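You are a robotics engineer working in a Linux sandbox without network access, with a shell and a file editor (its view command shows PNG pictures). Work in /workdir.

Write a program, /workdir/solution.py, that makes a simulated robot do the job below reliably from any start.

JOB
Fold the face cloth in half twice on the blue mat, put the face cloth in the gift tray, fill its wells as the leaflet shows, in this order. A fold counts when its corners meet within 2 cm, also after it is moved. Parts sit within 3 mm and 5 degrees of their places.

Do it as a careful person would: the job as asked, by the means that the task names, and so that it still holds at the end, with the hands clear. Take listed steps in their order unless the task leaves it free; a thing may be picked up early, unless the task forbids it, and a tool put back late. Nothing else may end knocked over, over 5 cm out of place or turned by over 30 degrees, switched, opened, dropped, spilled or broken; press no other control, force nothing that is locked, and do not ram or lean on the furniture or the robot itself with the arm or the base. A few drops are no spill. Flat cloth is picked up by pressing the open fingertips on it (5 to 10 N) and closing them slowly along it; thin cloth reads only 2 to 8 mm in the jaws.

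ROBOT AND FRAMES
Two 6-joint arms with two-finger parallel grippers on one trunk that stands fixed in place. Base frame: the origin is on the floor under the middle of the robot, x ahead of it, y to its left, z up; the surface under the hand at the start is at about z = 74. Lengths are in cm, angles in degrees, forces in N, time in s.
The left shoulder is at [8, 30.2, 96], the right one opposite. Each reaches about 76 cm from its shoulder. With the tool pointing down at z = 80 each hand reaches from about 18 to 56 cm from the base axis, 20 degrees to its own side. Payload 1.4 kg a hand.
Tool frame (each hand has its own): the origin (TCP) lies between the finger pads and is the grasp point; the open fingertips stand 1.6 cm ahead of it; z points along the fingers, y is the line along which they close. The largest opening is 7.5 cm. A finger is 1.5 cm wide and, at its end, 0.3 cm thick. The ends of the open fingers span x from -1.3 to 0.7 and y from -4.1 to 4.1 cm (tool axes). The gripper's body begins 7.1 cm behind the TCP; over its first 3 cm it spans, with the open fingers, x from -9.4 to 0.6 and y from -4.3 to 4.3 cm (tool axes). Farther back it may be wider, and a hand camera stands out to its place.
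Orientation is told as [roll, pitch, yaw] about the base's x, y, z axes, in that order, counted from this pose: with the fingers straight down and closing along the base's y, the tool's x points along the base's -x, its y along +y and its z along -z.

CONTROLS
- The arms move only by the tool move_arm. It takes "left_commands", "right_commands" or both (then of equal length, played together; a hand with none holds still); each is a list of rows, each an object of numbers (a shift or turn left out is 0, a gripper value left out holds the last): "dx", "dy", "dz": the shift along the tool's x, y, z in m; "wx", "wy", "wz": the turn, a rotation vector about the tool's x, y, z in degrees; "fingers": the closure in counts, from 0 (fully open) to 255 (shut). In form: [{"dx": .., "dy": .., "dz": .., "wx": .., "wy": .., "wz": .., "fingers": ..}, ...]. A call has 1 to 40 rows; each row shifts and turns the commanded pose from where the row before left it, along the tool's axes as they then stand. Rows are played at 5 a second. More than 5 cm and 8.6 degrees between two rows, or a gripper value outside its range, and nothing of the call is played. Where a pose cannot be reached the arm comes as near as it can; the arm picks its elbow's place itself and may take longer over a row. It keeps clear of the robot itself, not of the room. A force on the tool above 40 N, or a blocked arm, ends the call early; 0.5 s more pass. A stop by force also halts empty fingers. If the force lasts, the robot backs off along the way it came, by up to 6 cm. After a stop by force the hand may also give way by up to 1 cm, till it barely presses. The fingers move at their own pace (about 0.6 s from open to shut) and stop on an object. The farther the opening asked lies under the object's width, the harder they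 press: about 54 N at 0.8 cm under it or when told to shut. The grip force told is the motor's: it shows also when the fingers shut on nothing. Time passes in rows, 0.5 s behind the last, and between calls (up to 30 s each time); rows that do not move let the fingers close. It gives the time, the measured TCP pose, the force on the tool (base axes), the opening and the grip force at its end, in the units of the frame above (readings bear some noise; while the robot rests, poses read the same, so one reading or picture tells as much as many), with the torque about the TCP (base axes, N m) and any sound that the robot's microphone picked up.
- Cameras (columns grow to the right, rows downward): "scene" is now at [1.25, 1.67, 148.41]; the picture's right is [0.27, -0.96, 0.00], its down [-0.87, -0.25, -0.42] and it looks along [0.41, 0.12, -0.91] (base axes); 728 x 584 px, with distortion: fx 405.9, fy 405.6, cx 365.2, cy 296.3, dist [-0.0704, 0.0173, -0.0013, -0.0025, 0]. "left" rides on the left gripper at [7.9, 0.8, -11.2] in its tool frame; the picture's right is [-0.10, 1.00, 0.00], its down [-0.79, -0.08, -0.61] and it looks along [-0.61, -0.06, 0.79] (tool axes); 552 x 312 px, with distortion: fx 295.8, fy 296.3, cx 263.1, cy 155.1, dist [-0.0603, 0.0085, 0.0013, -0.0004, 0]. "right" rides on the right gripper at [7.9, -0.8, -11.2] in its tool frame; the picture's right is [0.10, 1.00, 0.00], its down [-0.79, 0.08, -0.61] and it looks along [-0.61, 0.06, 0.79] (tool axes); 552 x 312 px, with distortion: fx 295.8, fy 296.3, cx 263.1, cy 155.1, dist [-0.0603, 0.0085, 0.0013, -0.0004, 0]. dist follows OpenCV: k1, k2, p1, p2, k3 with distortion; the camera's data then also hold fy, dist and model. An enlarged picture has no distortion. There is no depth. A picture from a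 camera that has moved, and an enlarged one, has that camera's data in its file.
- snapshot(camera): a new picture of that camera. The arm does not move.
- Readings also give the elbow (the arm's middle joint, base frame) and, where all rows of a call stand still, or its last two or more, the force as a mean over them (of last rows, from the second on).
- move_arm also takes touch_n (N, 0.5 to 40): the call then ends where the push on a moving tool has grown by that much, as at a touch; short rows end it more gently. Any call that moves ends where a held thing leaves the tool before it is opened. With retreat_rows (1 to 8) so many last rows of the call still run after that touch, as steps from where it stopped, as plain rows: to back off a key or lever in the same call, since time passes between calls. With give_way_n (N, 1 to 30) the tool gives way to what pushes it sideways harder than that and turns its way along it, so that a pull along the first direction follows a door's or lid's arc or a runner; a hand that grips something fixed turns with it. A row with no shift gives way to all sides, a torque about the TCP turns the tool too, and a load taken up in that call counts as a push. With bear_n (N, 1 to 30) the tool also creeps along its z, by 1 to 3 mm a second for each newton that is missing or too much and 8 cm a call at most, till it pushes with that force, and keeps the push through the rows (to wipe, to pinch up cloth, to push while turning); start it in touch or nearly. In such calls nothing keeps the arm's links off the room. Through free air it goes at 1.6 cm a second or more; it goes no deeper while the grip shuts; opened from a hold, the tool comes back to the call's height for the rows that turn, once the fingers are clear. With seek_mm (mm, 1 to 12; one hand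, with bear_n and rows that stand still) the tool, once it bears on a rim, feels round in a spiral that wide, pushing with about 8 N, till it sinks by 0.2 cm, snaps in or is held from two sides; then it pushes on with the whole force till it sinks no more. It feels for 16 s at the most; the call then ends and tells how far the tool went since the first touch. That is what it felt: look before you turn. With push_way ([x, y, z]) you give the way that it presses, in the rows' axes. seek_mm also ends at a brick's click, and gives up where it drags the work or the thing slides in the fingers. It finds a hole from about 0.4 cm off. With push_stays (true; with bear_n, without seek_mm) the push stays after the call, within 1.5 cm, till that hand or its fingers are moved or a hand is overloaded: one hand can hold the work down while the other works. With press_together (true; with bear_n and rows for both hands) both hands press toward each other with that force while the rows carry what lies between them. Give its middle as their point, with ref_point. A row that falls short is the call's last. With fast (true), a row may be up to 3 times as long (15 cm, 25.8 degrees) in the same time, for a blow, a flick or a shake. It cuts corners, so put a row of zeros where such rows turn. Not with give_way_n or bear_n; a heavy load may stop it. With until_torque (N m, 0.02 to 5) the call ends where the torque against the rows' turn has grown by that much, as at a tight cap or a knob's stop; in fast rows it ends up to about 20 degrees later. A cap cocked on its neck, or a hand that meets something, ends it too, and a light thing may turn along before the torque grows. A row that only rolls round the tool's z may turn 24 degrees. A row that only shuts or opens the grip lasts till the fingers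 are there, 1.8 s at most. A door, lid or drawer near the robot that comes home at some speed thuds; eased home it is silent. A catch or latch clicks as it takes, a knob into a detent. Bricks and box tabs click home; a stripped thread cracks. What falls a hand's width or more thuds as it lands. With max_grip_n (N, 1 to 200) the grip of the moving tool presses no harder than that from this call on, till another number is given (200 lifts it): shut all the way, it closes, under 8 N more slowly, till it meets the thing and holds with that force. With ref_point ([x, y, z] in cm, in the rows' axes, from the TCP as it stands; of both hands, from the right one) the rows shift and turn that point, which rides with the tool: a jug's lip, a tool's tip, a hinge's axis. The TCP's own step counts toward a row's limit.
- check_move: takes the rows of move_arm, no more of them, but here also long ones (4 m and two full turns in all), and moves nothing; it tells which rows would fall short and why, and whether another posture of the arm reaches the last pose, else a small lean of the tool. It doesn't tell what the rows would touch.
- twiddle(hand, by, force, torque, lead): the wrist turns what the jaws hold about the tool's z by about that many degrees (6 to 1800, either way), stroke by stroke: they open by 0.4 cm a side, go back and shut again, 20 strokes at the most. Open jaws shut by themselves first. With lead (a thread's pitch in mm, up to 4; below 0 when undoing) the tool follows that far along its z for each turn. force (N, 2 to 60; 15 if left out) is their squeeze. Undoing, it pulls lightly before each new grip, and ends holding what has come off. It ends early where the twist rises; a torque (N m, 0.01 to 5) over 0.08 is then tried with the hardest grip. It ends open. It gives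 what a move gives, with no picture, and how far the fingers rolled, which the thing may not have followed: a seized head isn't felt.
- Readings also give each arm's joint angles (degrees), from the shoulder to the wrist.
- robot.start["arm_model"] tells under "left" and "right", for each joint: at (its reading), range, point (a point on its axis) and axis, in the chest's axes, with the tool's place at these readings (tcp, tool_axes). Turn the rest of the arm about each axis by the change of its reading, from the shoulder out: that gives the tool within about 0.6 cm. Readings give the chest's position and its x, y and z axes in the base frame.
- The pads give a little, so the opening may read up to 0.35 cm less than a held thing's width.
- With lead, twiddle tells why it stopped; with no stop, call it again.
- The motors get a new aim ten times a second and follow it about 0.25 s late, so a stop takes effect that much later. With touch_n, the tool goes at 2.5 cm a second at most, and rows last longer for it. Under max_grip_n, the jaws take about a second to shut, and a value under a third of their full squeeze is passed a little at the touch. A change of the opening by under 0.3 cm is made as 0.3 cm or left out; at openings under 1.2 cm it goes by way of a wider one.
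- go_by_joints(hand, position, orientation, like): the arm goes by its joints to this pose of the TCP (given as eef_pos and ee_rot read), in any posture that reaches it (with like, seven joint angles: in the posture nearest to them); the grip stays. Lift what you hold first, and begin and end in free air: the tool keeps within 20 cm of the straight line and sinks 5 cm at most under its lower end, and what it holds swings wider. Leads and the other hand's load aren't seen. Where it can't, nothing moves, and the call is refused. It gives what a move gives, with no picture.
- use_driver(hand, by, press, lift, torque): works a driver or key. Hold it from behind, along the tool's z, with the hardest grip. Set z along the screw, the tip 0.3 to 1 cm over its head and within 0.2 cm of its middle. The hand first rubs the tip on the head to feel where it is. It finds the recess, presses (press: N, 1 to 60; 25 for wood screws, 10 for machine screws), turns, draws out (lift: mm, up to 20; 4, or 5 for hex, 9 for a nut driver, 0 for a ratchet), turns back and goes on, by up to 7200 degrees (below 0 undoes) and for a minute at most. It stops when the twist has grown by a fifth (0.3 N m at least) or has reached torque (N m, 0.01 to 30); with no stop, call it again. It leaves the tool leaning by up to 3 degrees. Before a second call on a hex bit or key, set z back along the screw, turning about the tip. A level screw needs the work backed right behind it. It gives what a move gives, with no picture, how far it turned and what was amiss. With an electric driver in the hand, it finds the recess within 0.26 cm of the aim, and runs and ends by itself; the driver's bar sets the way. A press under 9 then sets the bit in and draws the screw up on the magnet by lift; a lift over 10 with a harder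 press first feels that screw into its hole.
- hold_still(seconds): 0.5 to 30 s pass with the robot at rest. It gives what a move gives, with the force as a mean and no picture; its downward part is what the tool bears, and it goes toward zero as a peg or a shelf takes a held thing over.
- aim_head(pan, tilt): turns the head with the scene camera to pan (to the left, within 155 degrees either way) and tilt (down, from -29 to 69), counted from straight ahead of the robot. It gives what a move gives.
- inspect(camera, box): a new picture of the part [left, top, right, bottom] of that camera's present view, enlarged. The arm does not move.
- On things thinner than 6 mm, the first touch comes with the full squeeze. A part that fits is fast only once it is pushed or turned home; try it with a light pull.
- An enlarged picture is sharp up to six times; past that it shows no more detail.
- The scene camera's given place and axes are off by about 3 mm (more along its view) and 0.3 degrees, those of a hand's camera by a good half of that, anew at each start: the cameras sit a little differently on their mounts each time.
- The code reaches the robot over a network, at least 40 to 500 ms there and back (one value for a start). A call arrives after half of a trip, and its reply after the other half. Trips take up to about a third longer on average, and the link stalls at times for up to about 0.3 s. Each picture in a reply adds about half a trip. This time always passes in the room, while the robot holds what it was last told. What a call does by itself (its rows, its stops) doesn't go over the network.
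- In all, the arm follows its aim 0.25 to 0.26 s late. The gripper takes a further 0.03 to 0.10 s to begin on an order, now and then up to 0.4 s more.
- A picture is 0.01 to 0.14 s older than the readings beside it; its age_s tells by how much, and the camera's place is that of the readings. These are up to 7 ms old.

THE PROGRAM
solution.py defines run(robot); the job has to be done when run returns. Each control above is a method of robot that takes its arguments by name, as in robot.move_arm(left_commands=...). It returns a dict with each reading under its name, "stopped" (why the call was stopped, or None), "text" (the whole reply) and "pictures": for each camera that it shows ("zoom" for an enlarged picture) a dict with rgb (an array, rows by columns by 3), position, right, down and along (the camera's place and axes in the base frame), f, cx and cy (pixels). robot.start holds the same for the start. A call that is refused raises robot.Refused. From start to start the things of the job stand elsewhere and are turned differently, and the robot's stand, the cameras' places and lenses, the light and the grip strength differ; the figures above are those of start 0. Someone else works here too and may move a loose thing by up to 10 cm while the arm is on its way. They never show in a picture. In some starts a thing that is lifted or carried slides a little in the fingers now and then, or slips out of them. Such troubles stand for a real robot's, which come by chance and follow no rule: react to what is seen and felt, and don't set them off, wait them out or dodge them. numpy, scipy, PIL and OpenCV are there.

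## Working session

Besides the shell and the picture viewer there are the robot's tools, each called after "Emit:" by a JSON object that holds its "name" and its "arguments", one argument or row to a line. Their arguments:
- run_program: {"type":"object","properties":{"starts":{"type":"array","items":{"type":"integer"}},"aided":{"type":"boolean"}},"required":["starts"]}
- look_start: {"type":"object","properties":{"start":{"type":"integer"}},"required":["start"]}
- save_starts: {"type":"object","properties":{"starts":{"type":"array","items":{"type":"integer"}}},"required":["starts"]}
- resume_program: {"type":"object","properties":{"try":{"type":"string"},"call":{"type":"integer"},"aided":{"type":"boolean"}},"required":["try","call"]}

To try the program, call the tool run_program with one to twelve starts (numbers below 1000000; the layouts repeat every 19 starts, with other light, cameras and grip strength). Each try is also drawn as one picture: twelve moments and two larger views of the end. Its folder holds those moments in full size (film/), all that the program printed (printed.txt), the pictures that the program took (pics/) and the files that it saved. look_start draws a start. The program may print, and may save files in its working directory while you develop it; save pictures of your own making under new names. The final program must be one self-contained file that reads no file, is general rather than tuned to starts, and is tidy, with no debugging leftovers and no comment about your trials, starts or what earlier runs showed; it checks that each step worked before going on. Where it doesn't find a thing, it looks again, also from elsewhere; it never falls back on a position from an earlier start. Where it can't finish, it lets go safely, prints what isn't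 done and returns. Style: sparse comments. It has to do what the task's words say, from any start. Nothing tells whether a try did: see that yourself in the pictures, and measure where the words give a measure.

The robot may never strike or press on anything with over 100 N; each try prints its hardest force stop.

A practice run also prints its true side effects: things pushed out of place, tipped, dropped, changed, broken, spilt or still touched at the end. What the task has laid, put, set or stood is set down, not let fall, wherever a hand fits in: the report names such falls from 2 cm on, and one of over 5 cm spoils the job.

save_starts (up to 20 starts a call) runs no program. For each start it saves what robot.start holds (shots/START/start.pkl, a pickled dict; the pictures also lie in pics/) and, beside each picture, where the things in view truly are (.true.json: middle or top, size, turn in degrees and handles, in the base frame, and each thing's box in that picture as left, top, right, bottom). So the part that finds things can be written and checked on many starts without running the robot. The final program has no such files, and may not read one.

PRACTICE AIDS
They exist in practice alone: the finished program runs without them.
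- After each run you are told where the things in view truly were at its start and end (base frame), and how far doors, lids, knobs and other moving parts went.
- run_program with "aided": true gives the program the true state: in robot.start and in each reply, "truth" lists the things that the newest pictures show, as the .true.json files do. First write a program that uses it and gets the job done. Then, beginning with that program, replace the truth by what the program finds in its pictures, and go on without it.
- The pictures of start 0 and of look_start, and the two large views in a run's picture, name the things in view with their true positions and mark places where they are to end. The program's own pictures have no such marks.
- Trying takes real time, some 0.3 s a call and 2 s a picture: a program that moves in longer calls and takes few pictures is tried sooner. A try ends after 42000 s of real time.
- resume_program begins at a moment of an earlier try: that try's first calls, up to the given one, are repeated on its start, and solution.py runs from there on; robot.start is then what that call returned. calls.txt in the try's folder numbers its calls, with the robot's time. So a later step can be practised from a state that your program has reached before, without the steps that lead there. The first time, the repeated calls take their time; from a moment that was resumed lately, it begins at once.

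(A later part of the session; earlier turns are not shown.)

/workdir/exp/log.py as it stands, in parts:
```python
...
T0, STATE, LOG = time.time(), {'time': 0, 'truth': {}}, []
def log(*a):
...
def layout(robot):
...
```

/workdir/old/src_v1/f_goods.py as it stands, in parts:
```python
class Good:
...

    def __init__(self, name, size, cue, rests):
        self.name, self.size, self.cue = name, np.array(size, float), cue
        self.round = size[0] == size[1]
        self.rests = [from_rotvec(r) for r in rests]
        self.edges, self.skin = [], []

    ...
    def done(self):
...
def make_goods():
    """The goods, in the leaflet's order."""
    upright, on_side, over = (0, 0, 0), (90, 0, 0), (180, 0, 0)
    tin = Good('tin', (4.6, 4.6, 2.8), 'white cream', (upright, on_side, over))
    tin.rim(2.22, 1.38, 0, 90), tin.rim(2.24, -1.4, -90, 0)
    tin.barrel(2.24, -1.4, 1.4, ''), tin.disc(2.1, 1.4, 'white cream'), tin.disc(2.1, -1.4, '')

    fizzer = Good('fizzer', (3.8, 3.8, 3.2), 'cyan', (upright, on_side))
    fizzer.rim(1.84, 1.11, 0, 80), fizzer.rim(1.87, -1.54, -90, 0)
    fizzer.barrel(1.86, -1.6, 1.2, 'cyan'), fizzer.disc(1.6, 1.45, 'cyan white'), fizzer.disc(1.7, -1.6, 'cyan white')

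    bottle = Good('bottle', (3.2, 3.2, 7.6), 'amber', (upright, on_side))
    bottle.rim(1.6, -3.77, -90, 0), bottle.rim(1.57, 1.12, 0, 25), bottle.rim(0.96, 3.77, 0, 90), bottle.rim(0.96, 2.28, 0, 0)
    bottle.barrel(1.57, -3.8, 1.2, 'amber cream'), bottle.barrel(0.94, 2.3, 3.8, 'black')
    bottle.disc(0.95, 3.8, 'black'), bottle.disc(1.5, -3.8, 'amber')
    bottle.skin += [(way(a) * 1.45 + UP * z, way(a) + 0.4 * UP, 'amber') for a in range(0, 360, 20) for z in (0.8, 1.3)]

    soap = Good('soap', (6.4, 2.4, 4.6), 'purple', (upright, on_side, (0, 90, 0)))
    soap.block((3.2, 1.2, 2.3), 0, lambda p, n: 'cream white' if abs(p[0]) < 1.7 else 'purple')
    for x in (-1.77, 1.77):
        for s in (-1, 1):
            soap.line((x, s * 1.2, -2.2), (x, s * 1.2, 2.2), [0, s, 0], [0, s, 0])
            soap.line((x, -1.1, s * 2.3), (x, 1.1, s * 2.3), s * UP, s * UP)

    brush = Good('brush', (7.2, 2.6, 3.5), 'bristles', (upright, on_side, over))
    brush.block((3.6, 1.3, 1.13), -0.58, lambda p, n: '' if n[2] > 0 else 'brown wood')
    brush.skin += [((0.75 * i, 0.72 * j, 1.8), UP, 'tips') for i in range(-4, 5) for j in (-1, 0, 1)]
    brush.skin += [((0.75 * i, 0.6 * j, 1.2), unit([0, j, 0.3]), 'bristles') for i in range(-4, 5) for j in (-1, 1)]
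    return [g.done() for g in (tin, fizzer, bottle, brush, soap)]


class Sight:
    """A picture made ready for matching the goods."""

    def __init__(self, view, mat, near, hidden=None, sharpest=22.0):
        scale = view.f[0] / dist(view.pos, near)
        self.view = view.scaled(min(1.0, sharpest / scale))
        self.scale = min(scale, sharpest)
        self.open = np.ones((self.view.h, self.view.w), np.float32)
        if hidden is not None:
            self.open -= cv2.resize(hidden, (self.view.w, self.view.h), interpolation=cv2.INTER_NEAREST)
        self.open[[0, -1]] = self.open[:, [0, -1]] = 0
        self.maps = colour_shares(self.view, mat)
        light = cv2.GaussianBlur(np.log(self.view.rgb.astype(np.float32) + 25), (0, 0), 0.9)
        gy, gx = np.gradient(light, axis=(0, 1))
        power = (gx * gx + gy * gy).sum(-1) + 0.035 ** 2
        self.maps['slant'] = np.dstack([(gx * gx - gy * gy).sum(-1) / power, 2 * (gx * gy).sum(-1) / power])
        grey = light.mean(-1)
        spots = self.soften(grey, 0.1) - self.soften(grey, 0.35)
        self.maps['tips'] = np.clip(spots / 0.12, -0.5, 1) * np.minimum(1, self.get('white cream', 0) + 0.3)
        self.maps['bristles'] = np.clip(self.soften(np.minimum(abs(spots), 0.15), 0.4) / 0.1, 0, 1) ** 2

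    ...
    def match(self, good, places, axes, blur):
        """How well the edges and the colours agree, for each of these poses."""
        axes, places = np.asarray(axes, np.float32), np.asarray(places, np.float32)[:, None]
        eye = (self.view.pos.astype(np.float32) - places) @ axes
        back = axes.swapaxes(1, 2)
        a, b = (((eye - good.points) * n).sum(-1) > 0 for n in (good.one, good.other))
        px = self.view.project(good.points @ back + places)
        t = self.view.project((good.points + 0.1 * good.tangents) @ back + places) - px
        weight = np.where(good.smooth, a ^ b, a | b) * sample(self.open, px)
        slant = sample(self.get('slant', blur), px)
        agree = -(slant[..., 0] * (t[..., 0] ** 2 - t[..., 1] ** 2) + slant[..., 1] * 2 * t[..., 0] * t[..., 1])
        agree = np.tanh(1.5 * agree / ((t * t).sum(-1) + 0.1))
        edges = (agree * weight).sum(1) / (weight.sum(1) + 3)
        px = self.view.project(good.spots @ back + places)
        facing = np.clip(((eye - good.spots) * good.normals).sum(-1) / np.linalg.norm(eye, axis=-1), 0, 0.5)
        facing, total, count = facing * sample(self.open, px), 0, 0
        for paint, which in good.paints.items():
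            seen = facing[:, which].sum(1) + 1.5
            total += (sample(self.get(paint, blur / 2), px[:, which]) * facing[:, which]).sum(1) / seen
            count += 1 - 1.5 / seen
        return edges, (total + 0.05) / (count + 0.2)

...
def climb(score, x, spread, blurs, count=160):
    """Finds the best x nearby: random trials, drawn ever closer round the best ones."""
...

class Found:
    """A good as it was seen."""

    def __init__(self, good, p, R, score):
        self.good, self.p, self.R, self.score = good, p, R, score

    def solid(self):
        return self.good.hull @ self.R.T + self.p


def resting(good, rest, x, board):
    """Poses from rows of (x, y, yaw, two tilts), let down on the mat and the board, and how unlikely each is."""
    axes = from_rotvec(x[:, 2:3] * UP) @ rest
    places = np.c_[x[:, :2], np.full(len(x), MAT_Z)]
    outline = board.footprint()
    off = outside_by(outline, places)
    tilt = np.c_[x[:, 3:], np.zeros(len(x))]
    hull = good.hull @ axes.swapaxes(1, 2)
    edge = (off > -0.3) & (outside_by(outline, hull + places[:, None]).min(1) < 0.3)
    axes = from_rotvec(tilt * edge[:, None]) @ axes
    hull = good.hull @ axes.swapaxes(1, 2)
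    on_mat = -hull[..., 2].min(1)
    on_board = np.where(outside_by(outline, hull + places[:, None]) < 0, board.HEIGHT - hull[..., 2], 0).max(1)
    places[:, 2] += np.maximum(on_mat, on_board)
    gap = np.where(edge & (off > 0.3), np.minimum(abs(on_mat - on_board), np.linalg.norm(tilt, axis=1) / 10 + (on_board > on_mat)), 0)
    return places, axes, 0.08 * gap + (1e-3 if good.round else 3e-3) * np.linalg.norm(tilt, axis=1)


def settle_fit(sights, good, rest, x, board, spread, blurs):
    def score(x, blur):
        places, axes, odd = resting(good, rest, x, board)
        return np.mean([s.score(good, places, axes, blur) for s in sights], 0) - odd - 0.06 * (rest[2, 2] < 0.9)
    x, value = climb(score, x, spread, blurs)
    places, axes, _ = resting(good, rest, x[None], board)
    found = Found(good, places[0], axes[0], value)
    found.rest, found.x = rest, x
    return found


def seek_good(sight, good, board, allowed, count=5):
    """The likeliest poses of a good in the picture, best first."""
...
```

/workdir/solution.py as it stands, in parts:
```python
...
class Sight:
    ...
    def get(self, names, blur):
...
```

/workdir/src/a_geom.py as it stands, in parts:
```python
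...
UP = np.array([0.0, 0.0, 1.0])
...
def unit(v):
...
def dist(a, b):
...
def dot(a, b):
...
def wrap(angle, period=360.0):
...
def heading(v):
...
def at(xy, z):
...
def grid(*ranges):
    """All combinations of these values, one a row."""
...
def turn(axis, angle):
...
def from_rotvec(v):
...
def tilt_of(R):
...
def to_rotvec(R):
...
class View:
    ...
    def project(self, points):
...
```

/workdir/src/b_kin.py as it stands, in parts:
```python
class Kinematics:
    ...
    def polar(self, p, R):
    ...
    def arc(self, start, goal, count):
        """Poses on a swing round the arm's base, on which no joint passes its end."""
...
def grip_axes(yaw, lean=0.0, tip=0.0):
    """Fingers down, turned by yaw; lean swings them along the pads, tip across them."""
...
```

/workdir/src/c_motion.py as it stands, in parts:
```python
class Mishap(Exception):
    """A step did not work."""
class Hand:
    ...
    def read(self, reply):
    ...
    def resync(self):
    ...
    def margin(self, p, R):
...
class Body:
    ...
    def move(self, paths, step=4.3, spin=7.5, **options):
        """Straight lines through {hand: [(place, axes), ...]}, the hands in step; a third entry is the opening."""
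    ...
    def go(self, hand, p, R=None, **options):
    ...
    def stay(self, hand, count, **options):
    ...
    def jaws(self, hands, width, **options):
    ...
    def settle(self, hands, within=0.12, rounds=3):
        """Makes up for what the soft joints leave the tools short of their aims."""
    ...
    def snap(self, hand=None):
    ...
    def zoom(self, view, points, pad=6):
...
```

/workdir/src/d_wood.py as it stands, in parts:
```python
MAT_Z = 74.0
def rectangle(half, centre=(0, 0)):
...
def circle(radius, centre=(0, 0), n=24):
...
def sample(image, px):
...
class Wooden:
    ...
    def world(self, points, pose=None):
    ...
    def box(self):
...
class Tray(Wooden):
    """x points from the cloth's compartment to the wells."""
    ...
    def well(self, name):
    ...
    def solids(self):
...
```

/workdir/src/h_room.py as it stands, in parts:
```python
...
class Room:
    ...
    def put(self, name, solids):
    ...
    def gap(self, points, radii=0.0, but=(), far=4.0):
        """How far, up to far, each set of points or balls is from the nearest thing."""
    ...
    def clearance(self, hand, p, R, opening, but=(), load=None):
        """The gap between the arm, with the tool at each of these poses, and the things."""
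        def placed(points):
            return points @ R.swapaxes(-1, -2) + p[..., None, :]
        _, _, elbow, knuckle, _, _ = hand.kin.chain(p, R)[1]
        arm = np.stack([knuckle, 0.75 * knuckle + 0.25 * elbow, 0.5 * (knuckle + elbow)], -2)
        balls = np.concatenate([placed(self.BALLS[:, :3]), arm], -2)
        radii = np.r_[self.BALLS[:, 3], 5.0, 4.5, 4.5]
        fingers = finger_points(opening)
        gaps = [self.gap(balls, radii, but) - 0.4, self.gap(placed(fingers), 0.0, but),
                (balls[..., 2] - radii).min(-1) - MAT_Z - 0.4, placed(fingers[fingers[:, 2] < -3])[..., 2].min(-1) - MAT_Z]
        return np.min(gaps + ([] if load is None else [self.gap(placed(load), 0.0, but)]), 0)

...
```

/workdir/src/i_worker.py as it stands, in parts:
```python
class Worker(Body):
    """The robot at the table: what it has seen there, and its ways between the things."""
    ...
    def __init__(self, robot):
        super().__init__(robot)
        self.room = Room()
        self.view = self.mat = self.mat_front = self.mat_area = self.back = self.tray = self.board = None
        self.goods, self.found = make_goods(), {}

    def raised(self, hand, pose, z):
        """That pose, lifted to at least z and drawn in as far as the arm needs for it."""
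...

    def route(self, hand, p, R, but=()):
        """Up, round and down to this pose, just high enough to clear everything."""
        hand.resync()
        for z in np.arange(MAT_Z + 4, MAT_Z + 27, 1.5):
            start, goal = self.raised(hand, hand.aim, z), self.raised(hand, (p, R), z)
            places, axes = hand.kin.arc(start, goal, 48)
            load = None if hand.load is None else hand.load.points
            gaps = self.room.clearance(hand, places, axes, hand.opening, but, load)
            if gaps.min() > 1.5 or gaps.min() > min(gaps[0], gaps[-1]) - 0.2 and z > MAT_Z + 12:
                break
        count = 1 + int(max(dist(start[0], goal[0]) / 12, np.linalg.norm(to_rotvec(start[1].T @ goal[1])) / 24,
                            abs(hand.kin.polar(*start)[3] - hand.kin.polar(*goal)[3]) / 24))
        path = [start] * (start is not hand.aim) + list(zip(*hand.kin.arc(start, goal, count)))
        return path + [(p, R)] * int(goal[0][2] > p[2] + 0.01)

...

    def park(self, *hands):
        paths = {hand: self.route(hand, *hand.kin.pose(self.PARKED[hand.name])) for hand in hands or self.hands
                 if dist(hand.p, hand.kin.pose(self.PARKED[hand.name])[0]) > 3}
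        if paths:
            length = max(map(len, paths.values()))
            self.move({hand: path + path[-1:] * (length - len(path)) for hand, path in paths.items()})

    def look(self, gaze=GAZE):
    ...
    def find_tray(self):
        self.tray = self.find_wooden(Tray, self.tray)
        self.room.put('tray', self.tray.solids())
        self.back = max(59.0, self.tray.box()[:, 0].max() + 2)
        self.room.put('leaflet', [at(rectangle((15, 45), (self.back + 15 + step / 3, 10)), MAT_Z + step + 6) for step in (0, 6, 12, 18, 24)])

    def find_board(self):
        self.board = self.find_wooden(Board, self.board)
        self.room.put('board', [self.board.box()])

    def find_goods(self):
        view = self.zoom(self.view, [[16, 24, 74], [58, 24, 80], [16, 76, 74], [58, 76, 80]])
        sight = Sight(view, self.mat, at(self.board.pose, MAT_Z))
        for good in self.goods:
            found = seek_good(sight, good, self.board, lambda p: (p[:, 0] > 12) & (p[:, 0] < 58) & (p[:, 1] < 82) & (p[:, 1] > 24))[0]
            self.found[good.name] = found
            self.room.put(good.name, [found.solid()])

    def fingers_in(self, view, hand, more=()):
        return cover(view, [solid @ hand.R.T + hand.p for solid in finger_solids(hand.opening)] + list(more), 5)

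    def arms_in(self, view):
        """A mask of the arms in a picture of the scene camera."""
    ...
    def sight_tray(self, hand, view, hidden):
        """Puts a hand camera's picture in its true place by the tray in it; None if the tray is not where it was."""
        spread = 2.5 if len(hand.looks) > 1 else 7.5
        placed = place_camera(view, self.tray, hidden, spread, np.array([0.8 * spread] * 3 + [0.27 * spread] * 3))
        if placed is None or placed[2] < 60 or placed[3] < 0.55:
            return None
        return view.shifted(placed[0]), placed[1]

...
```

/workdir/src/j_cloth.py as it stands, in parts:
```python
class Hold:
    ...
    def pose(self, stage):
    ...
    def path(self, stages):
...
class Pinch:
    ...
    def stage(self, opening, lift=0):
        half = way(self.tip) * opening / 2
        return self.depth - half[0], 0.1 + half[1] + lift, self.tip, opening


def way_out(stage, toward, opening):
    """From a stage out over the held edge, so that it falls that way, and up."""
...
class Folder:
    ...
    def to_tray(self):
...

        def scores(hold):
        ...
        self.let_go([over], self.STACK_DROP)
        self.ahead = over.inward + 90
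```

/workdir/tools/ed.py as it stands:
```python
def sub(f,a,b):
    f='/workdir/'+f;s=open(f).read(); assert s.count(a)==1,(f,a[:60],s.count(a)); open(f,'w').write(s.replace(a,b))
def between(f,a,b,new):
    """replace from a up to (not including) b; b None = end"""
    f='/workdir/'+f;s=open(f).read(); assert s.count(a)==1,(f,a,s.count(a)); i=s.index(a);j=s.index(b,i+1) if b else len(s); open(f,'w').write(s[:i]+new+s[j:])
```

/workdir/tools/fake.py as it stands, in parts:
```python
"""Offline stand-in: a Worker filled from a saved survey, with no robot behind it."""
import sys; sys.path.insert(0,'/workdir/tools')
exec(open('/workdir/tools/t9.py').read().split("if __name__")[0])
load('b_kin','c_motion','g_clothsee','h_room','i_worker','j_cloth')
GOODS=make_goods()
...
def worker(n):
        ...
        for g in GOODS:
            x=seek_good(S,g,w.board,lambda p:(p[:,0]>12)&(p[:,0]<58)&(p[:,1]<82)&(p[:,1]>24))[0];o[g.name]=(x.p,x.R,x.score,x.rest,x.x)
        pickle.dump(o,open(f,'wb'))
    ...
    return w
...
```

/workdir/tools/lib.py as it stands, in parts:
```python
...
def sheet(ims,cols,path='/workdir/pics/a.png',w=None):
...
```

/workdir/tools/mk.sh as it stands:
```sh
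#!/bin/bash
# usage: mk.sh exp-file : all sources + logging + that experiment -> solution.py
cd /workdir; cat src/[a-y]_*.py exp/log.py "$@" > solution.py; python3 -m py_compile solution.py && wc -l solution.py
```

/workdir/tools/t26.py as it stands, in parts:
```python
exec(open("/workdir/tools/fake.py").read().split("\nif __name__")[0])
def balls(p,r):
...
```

View /workdir/pics/a.png

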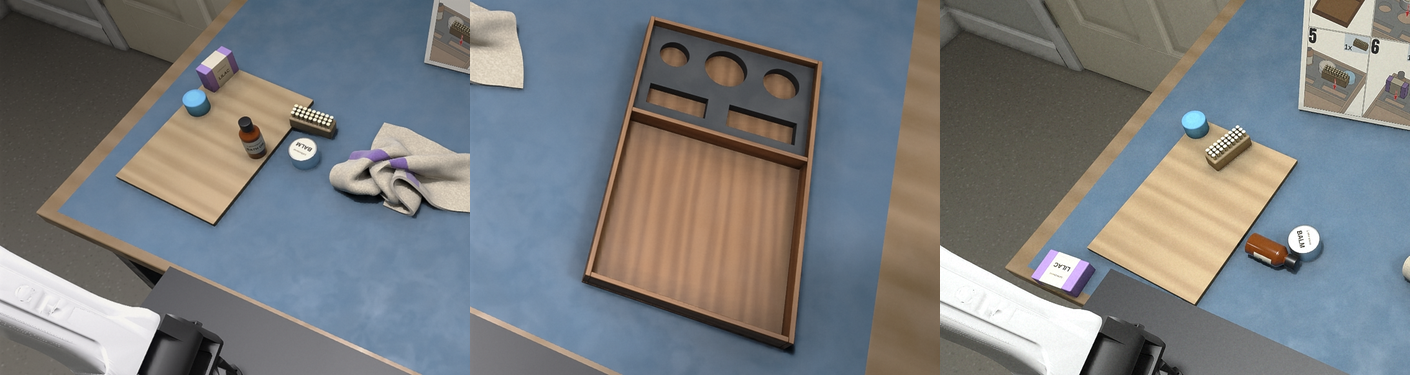

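```bash
cd /workdir; python3 - <<'P'
import sys;sys.path.insert(0,'tools')
from ed import *
F='src/f_goods.py'
sub(F,'''    def __init__(self, name, size, cue, rests):
        self.name, self.size, self.cue = name, np.array(size, float), cue
''','''    def __init__(self, name, size, handle, cue, rests):
        self.name, self.size, self.handle, self.cue = name, np.array(size, float), handle, cue
''')
sub(F,"(4.6, 4.6, 2.8), 'white","(4.6, 4.6, 2.8), 0.5, 'white")
sub(F,"(3.8, 3.8, 3.2), 'cyan","(3.8, 3.8, 3.2), 0.3, 'cyan")
sub(F,"(3.2, 3.2, 7.6), 'amber","(3.2, 3.2, 7.6), 0.0, 'amber")
sub(F,"(6.4, 2.4, 4.6), 'purple","(6.4, 2.4, 4.6), 0.8, 'purple")
sub(F,"(7.2, 2.6, 3.5), 'bristles","(7.2, 2.6, 3.5), -0.05, 'bristles")
sub(F,'''        return self


def make_goods''','''        self.corners = self.hull[np.unique((self.hull @ grid(*[(-1, -0.4, 0, 0.4, 1)] * 3).T).argmax(0))]
        return self

    def extent(self, direction):
        """Its size along one of its own axes, or across a round one."""
        return self.size[np.argmax(np.abs(direction))]

    def levelled(self, R):
        """The nearest axes with which it lies still on a level top."""
        up = R[:, np.argmax(abs(R[2]))]
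        if self.round:
            up = R[:, 2] if abs(R[2, 2]) > 0.7 else unit(UP - R[:, 2] * R[2, 2])
        up = up * np.sign(up[2])
        return turn(np.cross(up, UP), np.degrees(np.arccos(min(up[2], 1)))) @ R


def make_goods''')
sub(F,"        self.open[[0, -1]] = self.open[:, [0, -1]] = 0\n","        self.open[[0, -1]] = self.open[:, [0, -1]] = 0\n        self.floor = floor\n")
sub(F,"near, hidden=None, sharpest=22.0):","near, hidden=None, floor=0.0, sharpest=22.0):")
sub(F,'''    """A picture made ready for matching the goods."""''','''    """A picture made ready for matching the goods; nothing shows below the floor."""''')
sub(F,'''        px = self.view.project(good.points @ back + places)
        t = self.view.project((good.points + 0.1 * good.tangents) @ back + places) - px
        weight = np.where(good.smooth, a ^ b, a | b) * sample(self.open, px)
''','''        points, spots = good.points @ back + places, good.spots @ back + places
        px = self.view.project(points)
        t = self.view.project(points + 0.1 * good.tangents @ back) - px
        weight = np.where(good.smooth, a ^ b, a | b) * sample(self.open, px) * (points[..., 2] > self.floor)
''')
sub(F,"px = self.view.project(good.spots @ back + places)","px = self.view.project(spots)")
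sub(F,"facing * sample(self.open, px), 0, 0","facing * sample(self.open, px) * (spots[..., 2] > self.floor), 0, 0")
between(F,"class Found:","def resting",'''class Found:
    """A good as it was seen."""

    def __init__(self, good, p, R, score=0.0):
        self.good, self.p, self.R, self.score = good, p, R, score

    def solid(self):
        return self.good.hull @ self.R.T + self.p


def free_fit(sights, found, axes, spread, blurs, trust=0.01):
    """The pose nearby that fits best, shifted along and turned about these axes by about that spread."""
    def poses(x):
        return found.p + x[:, :3] * spread[:3] @ axes.T, from_rotvec(x[:, 3:] * spread[3:] @ axes.T) @ found.R

    def score(x, blur):
        return np.mean([sight.score(found.good, *poses(x), blur) for sight in sights], 0) - trust * np.sqrt(1 + dot(x, x)) + trust
    x, value = climb(score, np.zeros(6), np.ones(6), blurs)
    return Found(found.good, *(a[0] for a in poses(x[None])), value)


''')
sub(F,'''    found = Found(good, places[0], axes[0], value)
    found.rest, found.x = rest, x
    return found
''','''    return Found(good, places[0], axes[0], value)


def refit(sights, found, board, spread, blurs):
    rest = found.good.levelled(found.R)
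    return settle_fit(sights, found.good, rest, np.r_[found.p[:2], 0, to_rotvec(found.R @ rest.T)[:2]], board, spread, blurs)
''')
sub(F,"0.06 * (rest[2, 2] < 0.9)","0.06 * (rest[2, 2] < 0.9)")
sub('tools/fake.py',"(x.p,x.R,x.score,x.rest,x.x)","(x.p,x.R,x.score,0,0)")
H='src/h_room.py'
sub(H,"[self.gap(placed(load), 0.0, but)]), 0)","[self.gap(placed(load), 0.0, but), placed(load)[..., 2].min(-1) - MAT_Z]), 0)")
I='src/i_worker.py'
between(I,"    def route(","    def park",'''    def route(self, hand, p, R):
        """The way up, and the way round and down to this pose, just high enough to clear everything."""
        hand.resync()
        load, enough = (None, 1.5) if hand.load is None else (hand.load.points, 1.1)
        for z in np.arange(MAT_Z + 3, MAT_Z + 27, 1.5 if load is None else 0.6):
            start, goal = self.raised(hand, hand.aim, z), self.raised(hand, (p, R), z)
            gaps = self.room.clearance(hand, *hand.kin.arc(start, goal, 48), hand.opening, (), load)
            if gaps.min() > enough or gaps.min() > min(gaps[0], gaps[-1]) - 0.2 and z > MAT_Z + 12:
                break
        count = 1 + int(max(dist(start[0], goal[0]) / 6, np.linalg.norm(to_rotvec(start[1].T @ goal[1])) / 22,
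                            abs(hand.kin.polar(*start)[3] - hand.kin.polar(*goal)[3]) / 22))
        return [start] * (start is not hand.aim), list(zip(*hand.kin.arc(start, goal, count))) + [(p, R)] * int(goal[0][2] > p[2] + 0.01)

    def travel(self, hand, p, R):
        up, onward = self.route(hand, p, R)
        if up:
            self.move({hand: up})
            self.settle([hand], 0.4, 1)
        self.move({hand: onward}, step=4.3 if hand.load is None else 3.1)

''')
sub(I,"paths = {hand: self.route(hand, *hand.kin.pose(self.PARKED[hand.name])) for","paths = {hand: sum(self.route(hand, *hand.kin.pose(self.PARKED[hand.name])), []) for")
between(I,"    def find_goods(","    def fingers_in",'''    def place(self, found):
        self.found[found.good.name] = found
        self.room.put(found.good.name, [found.solid()])

    def sight(self, points, floor=0.0):
        """An enlarged picture of these points, made ready for matching the goods."""
        view = self.zoom(self.view, points, 12)
        return Sight(view, self.mat, np.reshape(points, (-1, 3)).mean(0), self.arms_in(view), floor)

    def find_goods(self):
        """Follows up the goods that are not yet packed, and searches for those that are not where they were."""
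        loose = [good for good in self.goods if good.name not in self.packed]
        known = [self.found[good.name] for good in loose if good.name in self.found]
        sight = self.sight(np.vstack([found.solid() for found in known])) if known else None
        for before in known:
            found = refit([sight], before, self.board, (0.3, 0.3, 3, 3, 3), (0.2, 0.15, 0.1, 0.08, 0.08))
            self.place(found)
            if found.score < max(0.45, 0.65 * before.score):
                del self.found[found.good.name]
        lost = [good for good in loose if good.name not in self.found]
        if lost:
            sight = self.sight([[16, 24, 74], [58, 24, 80], [16, 76, 74], [58, 76, 80]])
        for good in lost:
            self.place(seek_good(sight, good, self.board, lambda p: (p[:, 0] > 12) & (p[:, 0] < 58) & (p[:, 1] < 82) & (p[:, 1] > 24))[0])

    def survey(self):
        self.find_tray()
        self.find_board()
        self.find_goods()

''')
sub(I,"self.goods, self.found = make_goods(), {}","self.goods, self.found, self.packed = make_goods(), {}, []")
sub(I,'''        self.room.put('tray', self.tray.solids())
''','''        self.room.put('tray', self.tray.solids())
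        for name in self.packed:
            self.place(self.seated(self.found[name].good))
        if self.cloth_packed:
            self.room.put('cloth', [self.tray.world(at(rectangle((8.2, 8.2), Tray.COMPARTMENT[:2]), 4.0))])
''')
sub(I,"        self.goods, self.found, self.packed","        self.cloth_packed = False\n        self.goods, self.found, self.packed")
sub(I,"    def find_board(self):",'''    def seated(self, good):
        return Found(good, self.tray.well(good.name) + UP * good.size[2] / 2, turn(UP, self.tray.pose[2] + 90))

    def find_board(self):''')
sub('src/j_cloth.py',"        self.ahead = over.inward + 90\n","        self.ahead, w.cloth_packed = over.inward + 90, True\n")
P
cat > src/k_pack.py <<'P'


PAD = np.array([-0.3, 0.0, 0.9])
YAWS = np.arange(0.0, 360.0, 15.0)


def turns_left(R):
    """By how many quarter turns a good with these axes is from standing upright."""
    return int(round(1 - R[2, 2]))


class Grip:
    """The fingers on a good that lies level with these axes; p and R are the good's pose in the tool's axes."""

    def __init__(self, good, axes, yaw, lean):
        self.good, self.yaw, self.lean = good, yaw, lean
        self.R = grip_axes(yaw, lean).T @ axes
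        self.p = PAD - self.R[:, 2] * good.handle * (turns_left(axes) < 2)
        self.width = good.extent(self.R[1])
        self.opening = min(self.width + 1.8, 7.5)
        self.cost = abs(lean - 10) / 100 + self.width / 20

    @property
    def points(self):
        return self.good.corners @ self.R.T + self.p

    def tool(self, p, R):
        """The tool's pose when the good has this one."""
        R = R @ self.R.T
        return p - R @ self.p, R

    def leans(self):
        """The leans at which the good can be set down, each with its axes there at no yaw."""
        leans = [lean for lean in self.lean + np.array([0, -90, 90]) if abs(lean) < 65]
        return [(lean, grip_axes(0, lean) @ self.R) for lean in leans]


def grips_on(good, axes):
    upright = abs(axes[2, 2]) > 0.9
    yaws = YAWS if good.round and upright else heading(axes[:, 0 if upright else 2]) + 90 * np.arange(4)
    grips = [Grip(good, axes, yaw, lean) for yaw in yaws for lean in (range(-20, 41, 10) if upright else range(-45, 51, 5))]
    return [grip for grip in grips if grip.width < 6.8 and (good.name != 'brush' or abs(grip.R[1, 2]) < 0.5 or not upright)]


class Planner:
    """Chooses a good's next move: into its well, or to a spot on the mat from which it gets nearer to that."""
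    ENOUGH = 0.25

    def __init__(self, worker, good):
        self.worker, self.room, self.good, self.known = worker, worker.room, good, {}
        spots = at(grid(np.arange(max(26, worker.mat_front + 6), 49, 3.0), np.arange(-12, 46, 3.0)), MAT_Z)
        gaps = self.room.gap(spots[:, None], but=[good.name], far=9.0)
        costs = dist(spots[:, :2], (34, 8)) / 40 - gaps / 6
        chosen = np.argsort(costs)[:36]
        chosen = chosen[gaps[chosen] > min(5.5, gaps.max() - 0.5)]
        self.spots, self.costs = spots[chosen], (costs[chosen] - costs.min()) / 2

    def ease(self, hand, p, R, opening, back):
        return np.minimum(*(self.room.ease(hand, q, R, opening, [self.good.name]) for q in (p, p + back))).clip(max=1.0)

    def at_pick(self, hand, grips, found):
        p, R = map(np.array, zip(*(grip.tool(found.p, found.R) for grip in grips)))
        ease = np.zeros(len(grips))
        for opening in {grip.opening for grip in grips}:
            some = np.array([grip.opening == opening for grip in grips])
            ease[some] = self.ease(hand, p[some] + UP * 0.2, R[some], opening, -Packer.HOVER * R[some, :, 2])
        return ease - abs(R[:, 2, 1]) / 2

    def on_mat(self, hand, grip, lean, axes):
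        """For each spot and yaw of the tool, how well the good is set down or picked up there."""
        height = self.good.extent(axes[2]) / 2 - (grip_axes(0, lean) @ grip.p)[2]
        key = hand, lean, round(height, 1)
        if key not in self.known:
            p, R = np.repeat(self.spots + UP * height, len(YAWS), 0), np.tile(grip_axes(YAWS, lean), (len(self.spots), 1, 1))
            self.known[key] = self.ease(hand, p + UP * 0.2, R, 7.0, -Packer.HOVER * R[..., 2]).reshape(-1, len(YAWS))
        return self.known[key]

    def at_well(self, hand, grip):
        """How well the good goes into its well in this grip, and its best axes there."""
        seat, axes = self.worker.seated(self.good), grip.leans()[0][1]
        yaws = YAWS if self.good.round else heading(seat.R[:, 0]) - heading(axes[:, 0]) + np.array([0, 180])
        key = hand, grip.lean, grip.width, self.good.round or round(yaws[0]) % 360
        if key not in self.known:
            p, R = grip.tool(seat.p, turn(UP, yaws) @ axes)
            ease = np.minimum(self.ease(hand, p + UP * 0.7, R, grip.width + 0.8, 3.5 * UP) + 0.3, hand.margin(p, R) / 8)
            self.known[key] = ease.clip(max=1.0) + np.minimum(hand.margin(p, R), 40) / 400 - 0.1
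        return self.known[key].max(), turn(UP, yaws[self.known[key].argmax()]) @ axes

    def onward(self, axes):
        """For each spot and each turn of the good there, how well its next step forward can be done."""
        key = tuple((axes[:, 2] if self.good.round else axes.ravel()).round().astype(int))
        if key not in self.known:
            best = np.full((len(self.spots), len(YAWS)), -1.0)
            for hand, grip in product(self.worker.hands, grips_on(self.good, axes)):
                goals = [self.on_mat(hand, grip, *down).max() for down in grip.leans() if turns_left(down[1]) < turns_left(axes)]
                goal = self.at_well(hand, grip)[0] if turns_left(axes) == 0 else max(goals, default=0)
                if goal > 0:
                    here = np.roll(self.on_mat(hand, grip, grip.lean, axes), -round(grip.yaw / 15), 1)
                    best = np.maximum(best, np.minimum(here, goal) - grip.cost / 2)
            self.known[key] = best
        return self.known[key]

    def plan(self, found):
        """The hand, the grip, and the good's next place and axes; no place means its well."""
        level = self.good.levelled(found.R)
        grips, turns, moves = grips_on(self.good, level), turns_left(level), []
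        flat = tilt_of(found.R @ level.T) < 6
        for hand in self.worker.hands:
            for grip, pick in zip(grips, self.at_pick(hand, grips, found)):
                if pick <= 0:
                    continue
                if turns == 0 and flat:
                    ease, axes = self.at_well(hand, grip)
                    fit = min(pick, ease)
                    moves.append((fit + 0.1 * (pick + ease) + 3 * (fit > 2 * self.ENOUGH) - grip.cost, fit, hand, grip, None, axes))
                for lean, axes in grip.leans():
                    if turns_left(axes) <= turns:
                        fit, onward = np.minimum(pick, self.on_mat(hand, grip, lean, axes)), self.onward(axes)
                        swing = abs(wrap(YAWS - grip.yaw)) / 900
                        value = fit + np.minimum(onward, 0.8) - self.costs[:, None] - swing - grip.cost - 1.0
                        value += (fit > self.ENOUGH) * (turns - turns_left(axes)) * 1.5
                        i, j = np.unravel_index(value.argmax(), value.shape)
                        place = self.spots[i] + UP * self.good.extent(axes[2]) / 2
                        moves.append((value[i, j], fit[i, j], hand, grip, place, turn(UP, YAWS[j]) @ axes))
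        moves = [move for move in moves if move[1] > 0.05]
        if not moves:
            raise Mishap('the %s is out of reach' % self.good.name)
        self.best = max(moves, key=lambda move: move[0])
        return self.best[2:]


class Packer:
    """Takes the goods to their wells."""
    HOVER, SQUEEZE = 6.0, 15
    FINE = (0.2, 0.15, 0.12, 0.1, 0.08, 0.06, 0.06, 0.05)

    def __init__(self, worker):
        self.worker, self.room = worker, worker.room

    def others(self, good):
        return [found.solid() for found in self.worker.found.values() if found.good is not good]

    def pick(self, hand, grip, found):
        w = self.worker
        p, R = grip.tool(found.p, found.R)
        w.jaws([hand], grip.opening)
        w.travel(hand, p - R[:, 2] * self.HOVER, R)
        view = w.snap(hand)
        sight = Sight(view, w.mat, found.p, w.fingers_in(view, hand))
        seen = free_fit([sight], found, np.eye(3), np.array([0.5, 0.5, 0.05, 1, 1, 2]), (0.35, 0.3) + self.FINE)
        self.note('pick', hand, view, seen, found)
        if seen.score < 0.4:
            raise Mishap('the %s is not where it was' % found.good.name)
        p = grip.tool(seen.p, found.R)[0]
        for back in (2.2, 0):
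            w.go(hand, p - R[:, 2] * back, R, step=2)
            w.settle([hand], 0.15, 2)
        w.jaws([hand], 0, max_grip_n=self.SQUEEZE)
        if abs(hand.opening + 0.1 - grip.width) > 0.5:
            raise Mishap('the fingers did not close on the %s' % found.good.name)
        grip.p = grip.p + hand.R.T @ (p - hand.p) * [1, 0, 1]
        hand.load = grip
        del self.room.prisms[found.good.name]

    def note(self, *a):
        pass

    def feel(self, hand, view):
        """Finds how the good sits in the fingers."""
        w, grip = self.worker, hand.load
        held = Found(grip.good, hand.p + hand.R @ grip.p, hand.R @ grip.R)
        sight = Sight(view, w.mat, held.p, w.fingers_in(view, hand))
        seen = free_fit([sight], held, hand.R, np.array([0.25, 0.1, 0.12, 0.5, 3, 0.7]), self.FINE)
        self.note('feel', hand, view, seen, held)
        grip.p, grip.R = hand.R.T @ (seen.p - hand.p), hand.R.T @ seen.R
        return seen

    def bear(self, hand, force, rows, **options):
        self.worker.stay(hand, rows, bear_n=force, push_way=(hand.R.T @ -UP).tolist(), **options)

    def release(self, hand, spare):
        w, width = self.worker, hand.load.width
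        w.jaws([hand], min(width + spare, 7.5))
        hand.load = None
        hand.resync()
        w.go(hand, hand.p - unit(hand.R[:, 2] - UP) * self.HOVER, step=2)

    def set_down(self, hand, p, R):
        w, grip = self.worker, hand.load
        w.travel(hand, *grip.tool(p + UP * 1.5, R))
        self.feel(hand, w.snap(hand))
        w.go(hand, *grip.tool(p + UP * 0.4, R), step=1)
        w.settle([hand], 0.2, 1)
        self.bear(hand, 4, 6)
        found = Found(grip.good, at(hand.p + hand.R @ grip.p, p[2]), R)
        self.release(hand, 1.8)
        w.place(found)

    def insert(self, hand, R):
        w, grip = self.worker, hand.load
        good, depth = grip.good, Tray.FOAM - Tray.FLOOR
        seat = w.seated(good).p
        w.travel(hand, *grip.tool(seat + UP * (depth + 2.3), R))
        for height in (0.6, 0.35):
            view = w.snap(hand)
            held = self.feel(hand, view)
            placed = w.sight_tray(hand, view, w.fingers_in(view, hand, self.others(good) + [held.solid()] + w.cloth_solid()))
            if placed is None:
                raise Mishap('the tray is not where it was')
            back = view.R @ placed[0].R.T
            goal, axes = view.pos + back @ (seat - placed[0].pos), back @ R
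            self.note('well', hand, view, Found(good, goal, axes), held)
            w.go(hand, *grip.tool(goal + UP * (depth + height), axes), step=1)
            w.settle([hand], 0.06, 3)
        level = grip.tool(goal, axes)[0][2]
        self.bear(hand, 5, 14)
        if hand.p[2] > level + 0.6:
            self.bear(hand, 8, 5, seek_mm=5, may_stop=True)
        if hand.p[2] > level + 0.6:
            raise Mishap('the %s did not go into its well' % good.name)
        self.release(hand, 0.8)
        w.place(w.seated(good))
        w.packed.append(good.name)

    def step(self, good):
        """Makes the good's next move."""
        w = self.worker
        w.survey()
        found = refit([w.sight(w.found[good.name].solid())], w.found[good.name], w.board, (0.2, 0.2, 3, 6, 6), self.FINE)
        hand, grip, p, R = Planner(w, good).plan(found)
        self.pick(hand, grip, found)
        if p is None:
            self.insert(hand, R)
        else:
            self.set_down(hand, p, R)
        w.park(hand)
P
python3 - <<'P'
import sys;sys.path.insert(0,'/workdir/tools')
from ed import *
I='src/i_worker.py'
sub(I,'''        if self.cloth_packed:
            self.room.put('cloth', [self.tray.world(at(rectangle((8.2, 8.2), Tray.COMPARTMENT[:2]), 4.0))])
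''','''        self.room.put('cloth', self.cloth_solid())
''')
sub(I,"    def seated(self, good):",'''    def cloth_solid(self):
        return [self.tray.world(grid((-14.7, 1.7), (-8.2, 8.2), (0.5, 4.0)))] * self.cloth_packed

    def seated(self, good):''')
sub('tools/fake.py',"'j_cloth')","'j_cloth','k_pack')")
P
cat > tools/t29.py <<'P'
exec(open("/workdir/tools/fake.py").read().split("\nif __name__")[0])
from multiprocessing import Pool
def job(n):
    w=worker(n);t=time.time();w.cloth_packed=True;w.find_tray();out=['%2d'%n]
    for g in w.goods:
        f=Found(g,w.found[g.name].p,w.found[g.name].R);o=g.name[:2]
        for _ in range(5):
            P=Planner(w,g)
            try: hand,grip,p,R=P.plan(f)
            except Mishap as e: o+=' FAIL';break
            o+=' %s%d%s:%.1f'%(hand.name[0],grip.lean,'w'*int(grip.width>5),P.best[1])
            if p is None: break
            f=Found(g,p,R);w.place(f)
        w.place(w.seated(g));w.packed.append(g.name);out.append(o)
    return ' | '.join(out)+' %.0fs'%(time.time()-t)
for r in Pool(2).imap(job,eval(sys.argv[1])): print(r)
P
timeout 570 python3 tools/t29.py 'range(19)'
```

```text
 0 | ti l40:0.8 | fi l10:1.0 r20:0.8 | bo l30:0.9 | br l10:1.0 r10:0.7 | so l30:1.0 16s
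 1 | ti l30:0.7 | fi l40:0.6 | bo l20:0.9 | br l10:0.8 r0:0.8 | so l20:0.9 16s
 2 | ti l10:0.9 | fi l20:0.8 | bo l10:1.0 | br l10:0.7 | so l30:1.0 12s
 3 | ti l10:1.0 r10:0.9 | fi l10:1.0 r10:0.9 | bo l40:0.9 | br l10:1.0 r0:0.8 | so l30w:0.9 22s
 4 | ti l40:0.7 | fi l10:1.0 r10:0.9 | bo l30:1.0 | br l10:1.0 r0:0.8 | so l30:1.0 22s
 5 | ti l30:0.8 | fi l10:1.0 r10:0.8 | bo l30:1.0 | br l40:0.6 | so l20:0.9 15s
 6 | ti l10:1.0 r10:0.9 | fi l10:1.0 r10:0.9 | bo r40:0.7 | br l10:1.0 r0:0.8 | so l40w:0.9 23s
 7 | ti l40:0.7 | fi l20:0.9 r10:0.9 | bo l30:0.9 | br l10:0.9 r0:0.8 | so l30:1.0 20s
 8 | ti r40:0.8 | fi l10:1.0 r10:0.9 | bo l40:0.9 | br l0:1.0 r0:0.8 | so l10:1.0 r10:1.0 22s
 9 | ti l20:0.8 | fi l10:1.0 r20:0.9 | bo l20:1.0 | br l-10:0.7 | so l20:1.0 l10:1.0 16s
10 | ti l40:0.7 | fi l0:1.0 r30:0.8 | bo l40:0.9 | br l10:0.9 r30:0.6 | so l30w:0.9 13s
11 | ti l40:0.8 | fi l10:1.0 r10:0.9 | bo l30:1.0 | br l40:0.5 | so l20:0.9 21s
12 | ti l30:0.8 | fi l10:1.0 r30:0.8 | bo l30:1.0 | br l30:0.6 | so l30:1.0 11s
13 | ti l10:1.0 r10:0.9 | fi l10:1.0 r10:0.9 | bo l-35:1.0 r10:1.0 | br l10:1.0 r0:0.8 | so l-35w:0.9 r10:1.0 46s
14 | ti l10:1.0 r10:0.9 | fi l10:1.0 r10:0.9 | bo l30:0.9 | br l0:1.0 r0:0.8 | so l10w:1.0 l40w:1.0 r10:1.0 45s
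15 | ti l20:0.8 | fi l30:0.7 | bo l20:1.0 | br l20:0.6 | so l20:1.0 12s
16 | ti l30:0.8 | fi l40:0.7 | bo l20:0.9 | br l10:0.9 r0:0.8 | so l20:1.0 14s
17 | ti l20:0.8 | fi l20:1.0 r10:0.8 | bo l20:1.0 | br l20:0.6 | so l10:1.0 15s
18 | ti l10:1.0 r10:0.9 | fi l10:1.0 r10:0.9 | bo l30:1.0 | br l40:0.5 | so l20:0.9 r10:1.0 23s
```

```bash
cd /workdir
cat > tools/res.sh <<'P'
#!/bin/bash
# res.sh TRY DUMPINDEX 'dict(...)' exp
cd /workdir; python3 - "$@" <<'Q' > exp/_r.py
import sys,pickle
a=sys.argv;f=open('runs/%s/state.pkl'%a[1],'rb')
for _ in range(int(a[2])+1): d=list(pickle.load(f).values())[0]
print('\nSAVED=',repr(([[round(x,4) for x in f] for f in d[0]],float(d[1]),int(d[2]))));print('VAR=',a[3]);print(open(a[4]).read())
Q
tools/mk.sh exp/glog.py exp/_r.py
P
cat > exp/glog.py <<'P'

NAMES = dict(tin='balm tin', fizzer='bath fizzer', bottle='bath oil bottle', brush='nail brush', soap='lilac soap')
TRUE_WELL = dict(tin=(12.73, .15), fizzer=(12.73, -6.2), bottle=(12.73, 6.2), brush=(6.56, -4.7), soap=(6.56, 4.78))


def true_good(name):
    t, tr = STATE['truth'].get(NAMES[name]), STATE['truth'].get('gift tray')
    if not t:
        return ''
    c = np.array(t['centre'], float)
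    loc = (c - tr['centre']) @ turn(UP, tr['yaw'] + 90)
    off = loc[:2] - TRUE_WELL[name]
    return '%s t%s y%s' % (c, t['tilt'], t['yaw']) + (' WELL%s' % (10 * off).round().astype(int)) * int(abs(off).max() < 3) + ' (old)' * (t['time'] < STATE['time'] - 1)


def note_good(self, what, hand, view, seen, before):
    log('   ', what, 'd%s r%s s%.2f' % ((10 * (seen.p - before.p) @ (hand.R if what == 'feel' else np.eye(3))).round().astype(int),
        (to_rotvec(seen.R @ before.R.T) @ hand.R).round().astype(int), seen.score), true_good(seen.good.name))
    im, g = view.rgb.copy(), seen.good
    eye = (view.pos - seen.p) @ seen.R
    a, b = (((eye - g.points) * n).sum(-1) > 0 for n in (g.one, g.other))
    for q in view.project(g.points[np.where(g.smooth, a ^ b, a | b)] @ seen.R.T + seen.p):
        cv2.circle(im, tuple(np.round(q * 8).astype(int)), 8, (255, 0, 0), -1, cv2.LINE_AA, 3)
    STATE['n'] = STATE.get('n', 0) + 1
    if what != 'well':
        cv2.imwrite('g%03d_%s_%s.png' % (STATE['n'], what, g.name), im[..., ::-1])
        pickle.dump(dict(view=view.__dict__, p=hand.p, R=hand.R, o=hand.opening, mat=self.worker.mat, name=g.name, before=(before.p, before.R),
                         seen=(seen.p, seen.R), truth=STATE['truth'], tray=self.worker.tray.pose), open('g%03d_%s.pkl' % (STATE['n'], what), 'wb'))


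Packer.note = note_good
_plan = Planner.plan


def plan(self, found):
    STATE['good'] = found.good.name
    out = _plan(self, found)
    log('PLAN', found.good.name, found.p, 'tilt %.0f s%.2f' % (tilt_of(found.R), found.score), true_good(found.good.name), '->', out[0].name, 'yaw %.0f lean %d w%.1f fit %.1f' % (out[1].yaw, out[1].lean, out[1].width, self.best[1]), out[2])
    return out


Planner.plan = plan
_cloth = cloth
cloth = lambda: true_good(STATE['good']) if STATE.get('good') else _cloth()
_sight = Worker.sight_tray


def sight_tray(self, hand, view, hidden):
    STATE['placed'] = None
    out = _sight(self, hand, view, hidden)
    log('    tray', STATE['placed'])
    return out


_pc = place_camera


def place_camera(*a):
    out = _pc(*a)
    STATE['placed'] = out and 'x%s sd%s n%d share%.2f' % (out[0], (10 * np.sqrt(np.diag(out[1]))).round(1), out[2], out[3])
    return out


Worker.sight_tray = sight_tray


def save(w, f):
    pickle.dump({'%.1f' % STATE['time']: ([h.fault.tolist() for h in w.hands], f.ahead, f.side)}, open('state.pkl', 'ab'))
P
cat > exp/r2.py <<'P'
def run(robot):
    layout(robot);w=Worker(robot);k=Packer(w);k.__dict__.update(VAR)
    for h,x in zip(w.hands,SAVED[0]): h.fault=np.array(x);h.looks=[0,0,0];h.read(robot.start);h.resync()
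    w.cloth_packed=True;w.look();STATE['cloth']=1
    try:
        for g in w.goods:
            while g.name not in w.packed: k.step(g)
            w.snap();log('==',g.name,true_good(g.name))
    except Exception as e:
        log(traceback.format_exc());print(repr(e))
    w.zoom(w.view,w.tray.box())
P
tools/res.sh 019_start1 2 'dict()' exp/r2.py; tail -2 runs/019_start1/calls.txt
```

```text
1993 solution.py
109 229.6 s inspect
110 230.0 s inspect
```

Emit:
{"name": "resume_program", "arguments": {
  "try": "019_start1",
  "call": 110,
  "aided": true
}}

```text
start 1: the program ran to its end; ended at 264 s after 16 calls; force stops 0; side effects: none; picture: runs/020_start1/film.png
truly, at the start (base frame, cm): face cloth middle [34.3, 17.5, 76.2], its own corners [[35.4, 25.1, 74.8], [28.9, 17.5, 74.3], [34.0, 3.3, 74.3], [42.2, 24.9, 74.4]], 33% lying open; blue mat top [52.2, 22.0, 74.0], turned 90.0 degrees; gift tray top [28.3, -13.9, 74.5], turned 93.0 degrees; gift tray middle [34.8, -13.6, 75.4], turned -87.0 degrees; bath oil bottle middle [30.9, 39.8, 77.8], turned 45.0 degrees; balm tin middle [29.3, 50.2, 76.3], turned 160.0 degrees; bath fizzer middle [21.6, 63.4, 76.5], turned 139.0 degrees; lilac soap middle [44.6, 64.3, 77.2], turned 126.0 degrees; nail brush middle [42.6, 43.8, 76.4], turned 56.0 degrees; goods board middle [33.0, 55.0, 74.4], turned -90.0 degrees
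truly, at the end (base frame, cm): face cloth middle [28.4, -12.7, 75.8], its own corners [[22.6, -19.2, 76.5], [22.7, -19.4, 74.8], [23.6, -20.4, 75.4], [22.3, -20.6, 75.9]], 27% lying open; blue mat top [52.2, 22.0, 74.0], turned 90.0 degrees; gift tray top [28.3, -13.9, 74.5], turned 93.0 degrees; gift tray middle [34.8, -13.6, 75.4], turned -87.0 degrees; bath oil bottle middle [30.9, 39.8, 77.8], turned 45.0 degrees; balm tin middle [36.5, 53.3, 76.3], turned 159.0 degrees; bath fizzer middle [21.6, 63.4, 76.5], turned 139.0 degrees; lilac soap middle [44.6, 64.3, 77.2], turned 126.0 degrees; nail brush middle [42.6, 43.8, 76.4], turned 56.0 degrees; goods board middle [33.0, 55.0, 74.4], turned -90.0 degrees; teal t-shirt middle [37.2, -79.0, 76.2], its own corners (two of the hem, then the upper outer ends) [[32.1, -81.3, 74.3], [37.6, -78.4, 74.2], [40.4, -85.2, 74.1], [32.8, -67.5, 74.1]], the middle of its top edge [41.7, -75.5, 74.2], 22% lying open
Mishap('the fingers did not close on the tin')
```

```bash
cd /workdir; cut -c1-170 runs/020_start1/log.txt | head -24; python3 - <<'P'
import sys;sys.path.insert(0,'tools')
from lib import *
sheet([Image.open(f) for f in sorted(glob.glob('runs/020_start1/g*.png'))],2)
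P
```

```text
 230/1081 PLAN tin [29.5 49.8 76.3] tilt 0 s1.36 [29.3 50.2 76.3] t0 y160.0 -> left yaw 0 lean 30 w4.6 fit 0.7 None
 250/1090    1r  l[-0.8 62.5 98.6] e[0 0 0] Fz0 o6.37 [29.3 50.2 76.3] t0 y160.0
 254/1100    18r  l[25.8 49.8 82.5] e[ 0  1 -1] Fz-1 o6.37 [32.3 51.5 76.3] t0 y159.0
 254/1102     pick d[12 23 -1] r[-4  1 -4] s0.46 [34.6 52.5 76.3] t0 y159.0
 256/1107    3r  l[28.9 52.1 79.3] e[0 0 1] Fz2 o6.37 [36.5 53.3 76.3] t0 y159.0
 258/1109    2r  l[30.  52.  77.5] e[ 0 -1  1] Fz2 o6.37 [36.5 53.3 76.3] t0 y159.0
 258/1111    1r  l[30.  52.1 77.3] e[0 0 0] Fz0 o6.37 [36.5 53.3 76.3] t0 y159.0
 263/1119    1r max_grip_n  l[30.  52.3 77.3] e[1 2 0] Fz-0 o0.00 [36.5 53.3 76.3] t0 y159.0
 263/1119 Traceback (most recent call last):
  File "solution.py", line 1988, in run
    while g.name not in w.packed: k.step(g)
                                  ~~~~~~^^^
  File "solution.py", line 1825, in step
    self.pick(hand, grip, found)
    ~~~~~~~~~^^^^^^^^^^^^^^^^^^^
  File "solution.py", line 1754, in pick
    raise Mishap('the fingers did not close on the %s' % found.good.name)
<run_path>.Mishap: the fingers did not close on the tin
```

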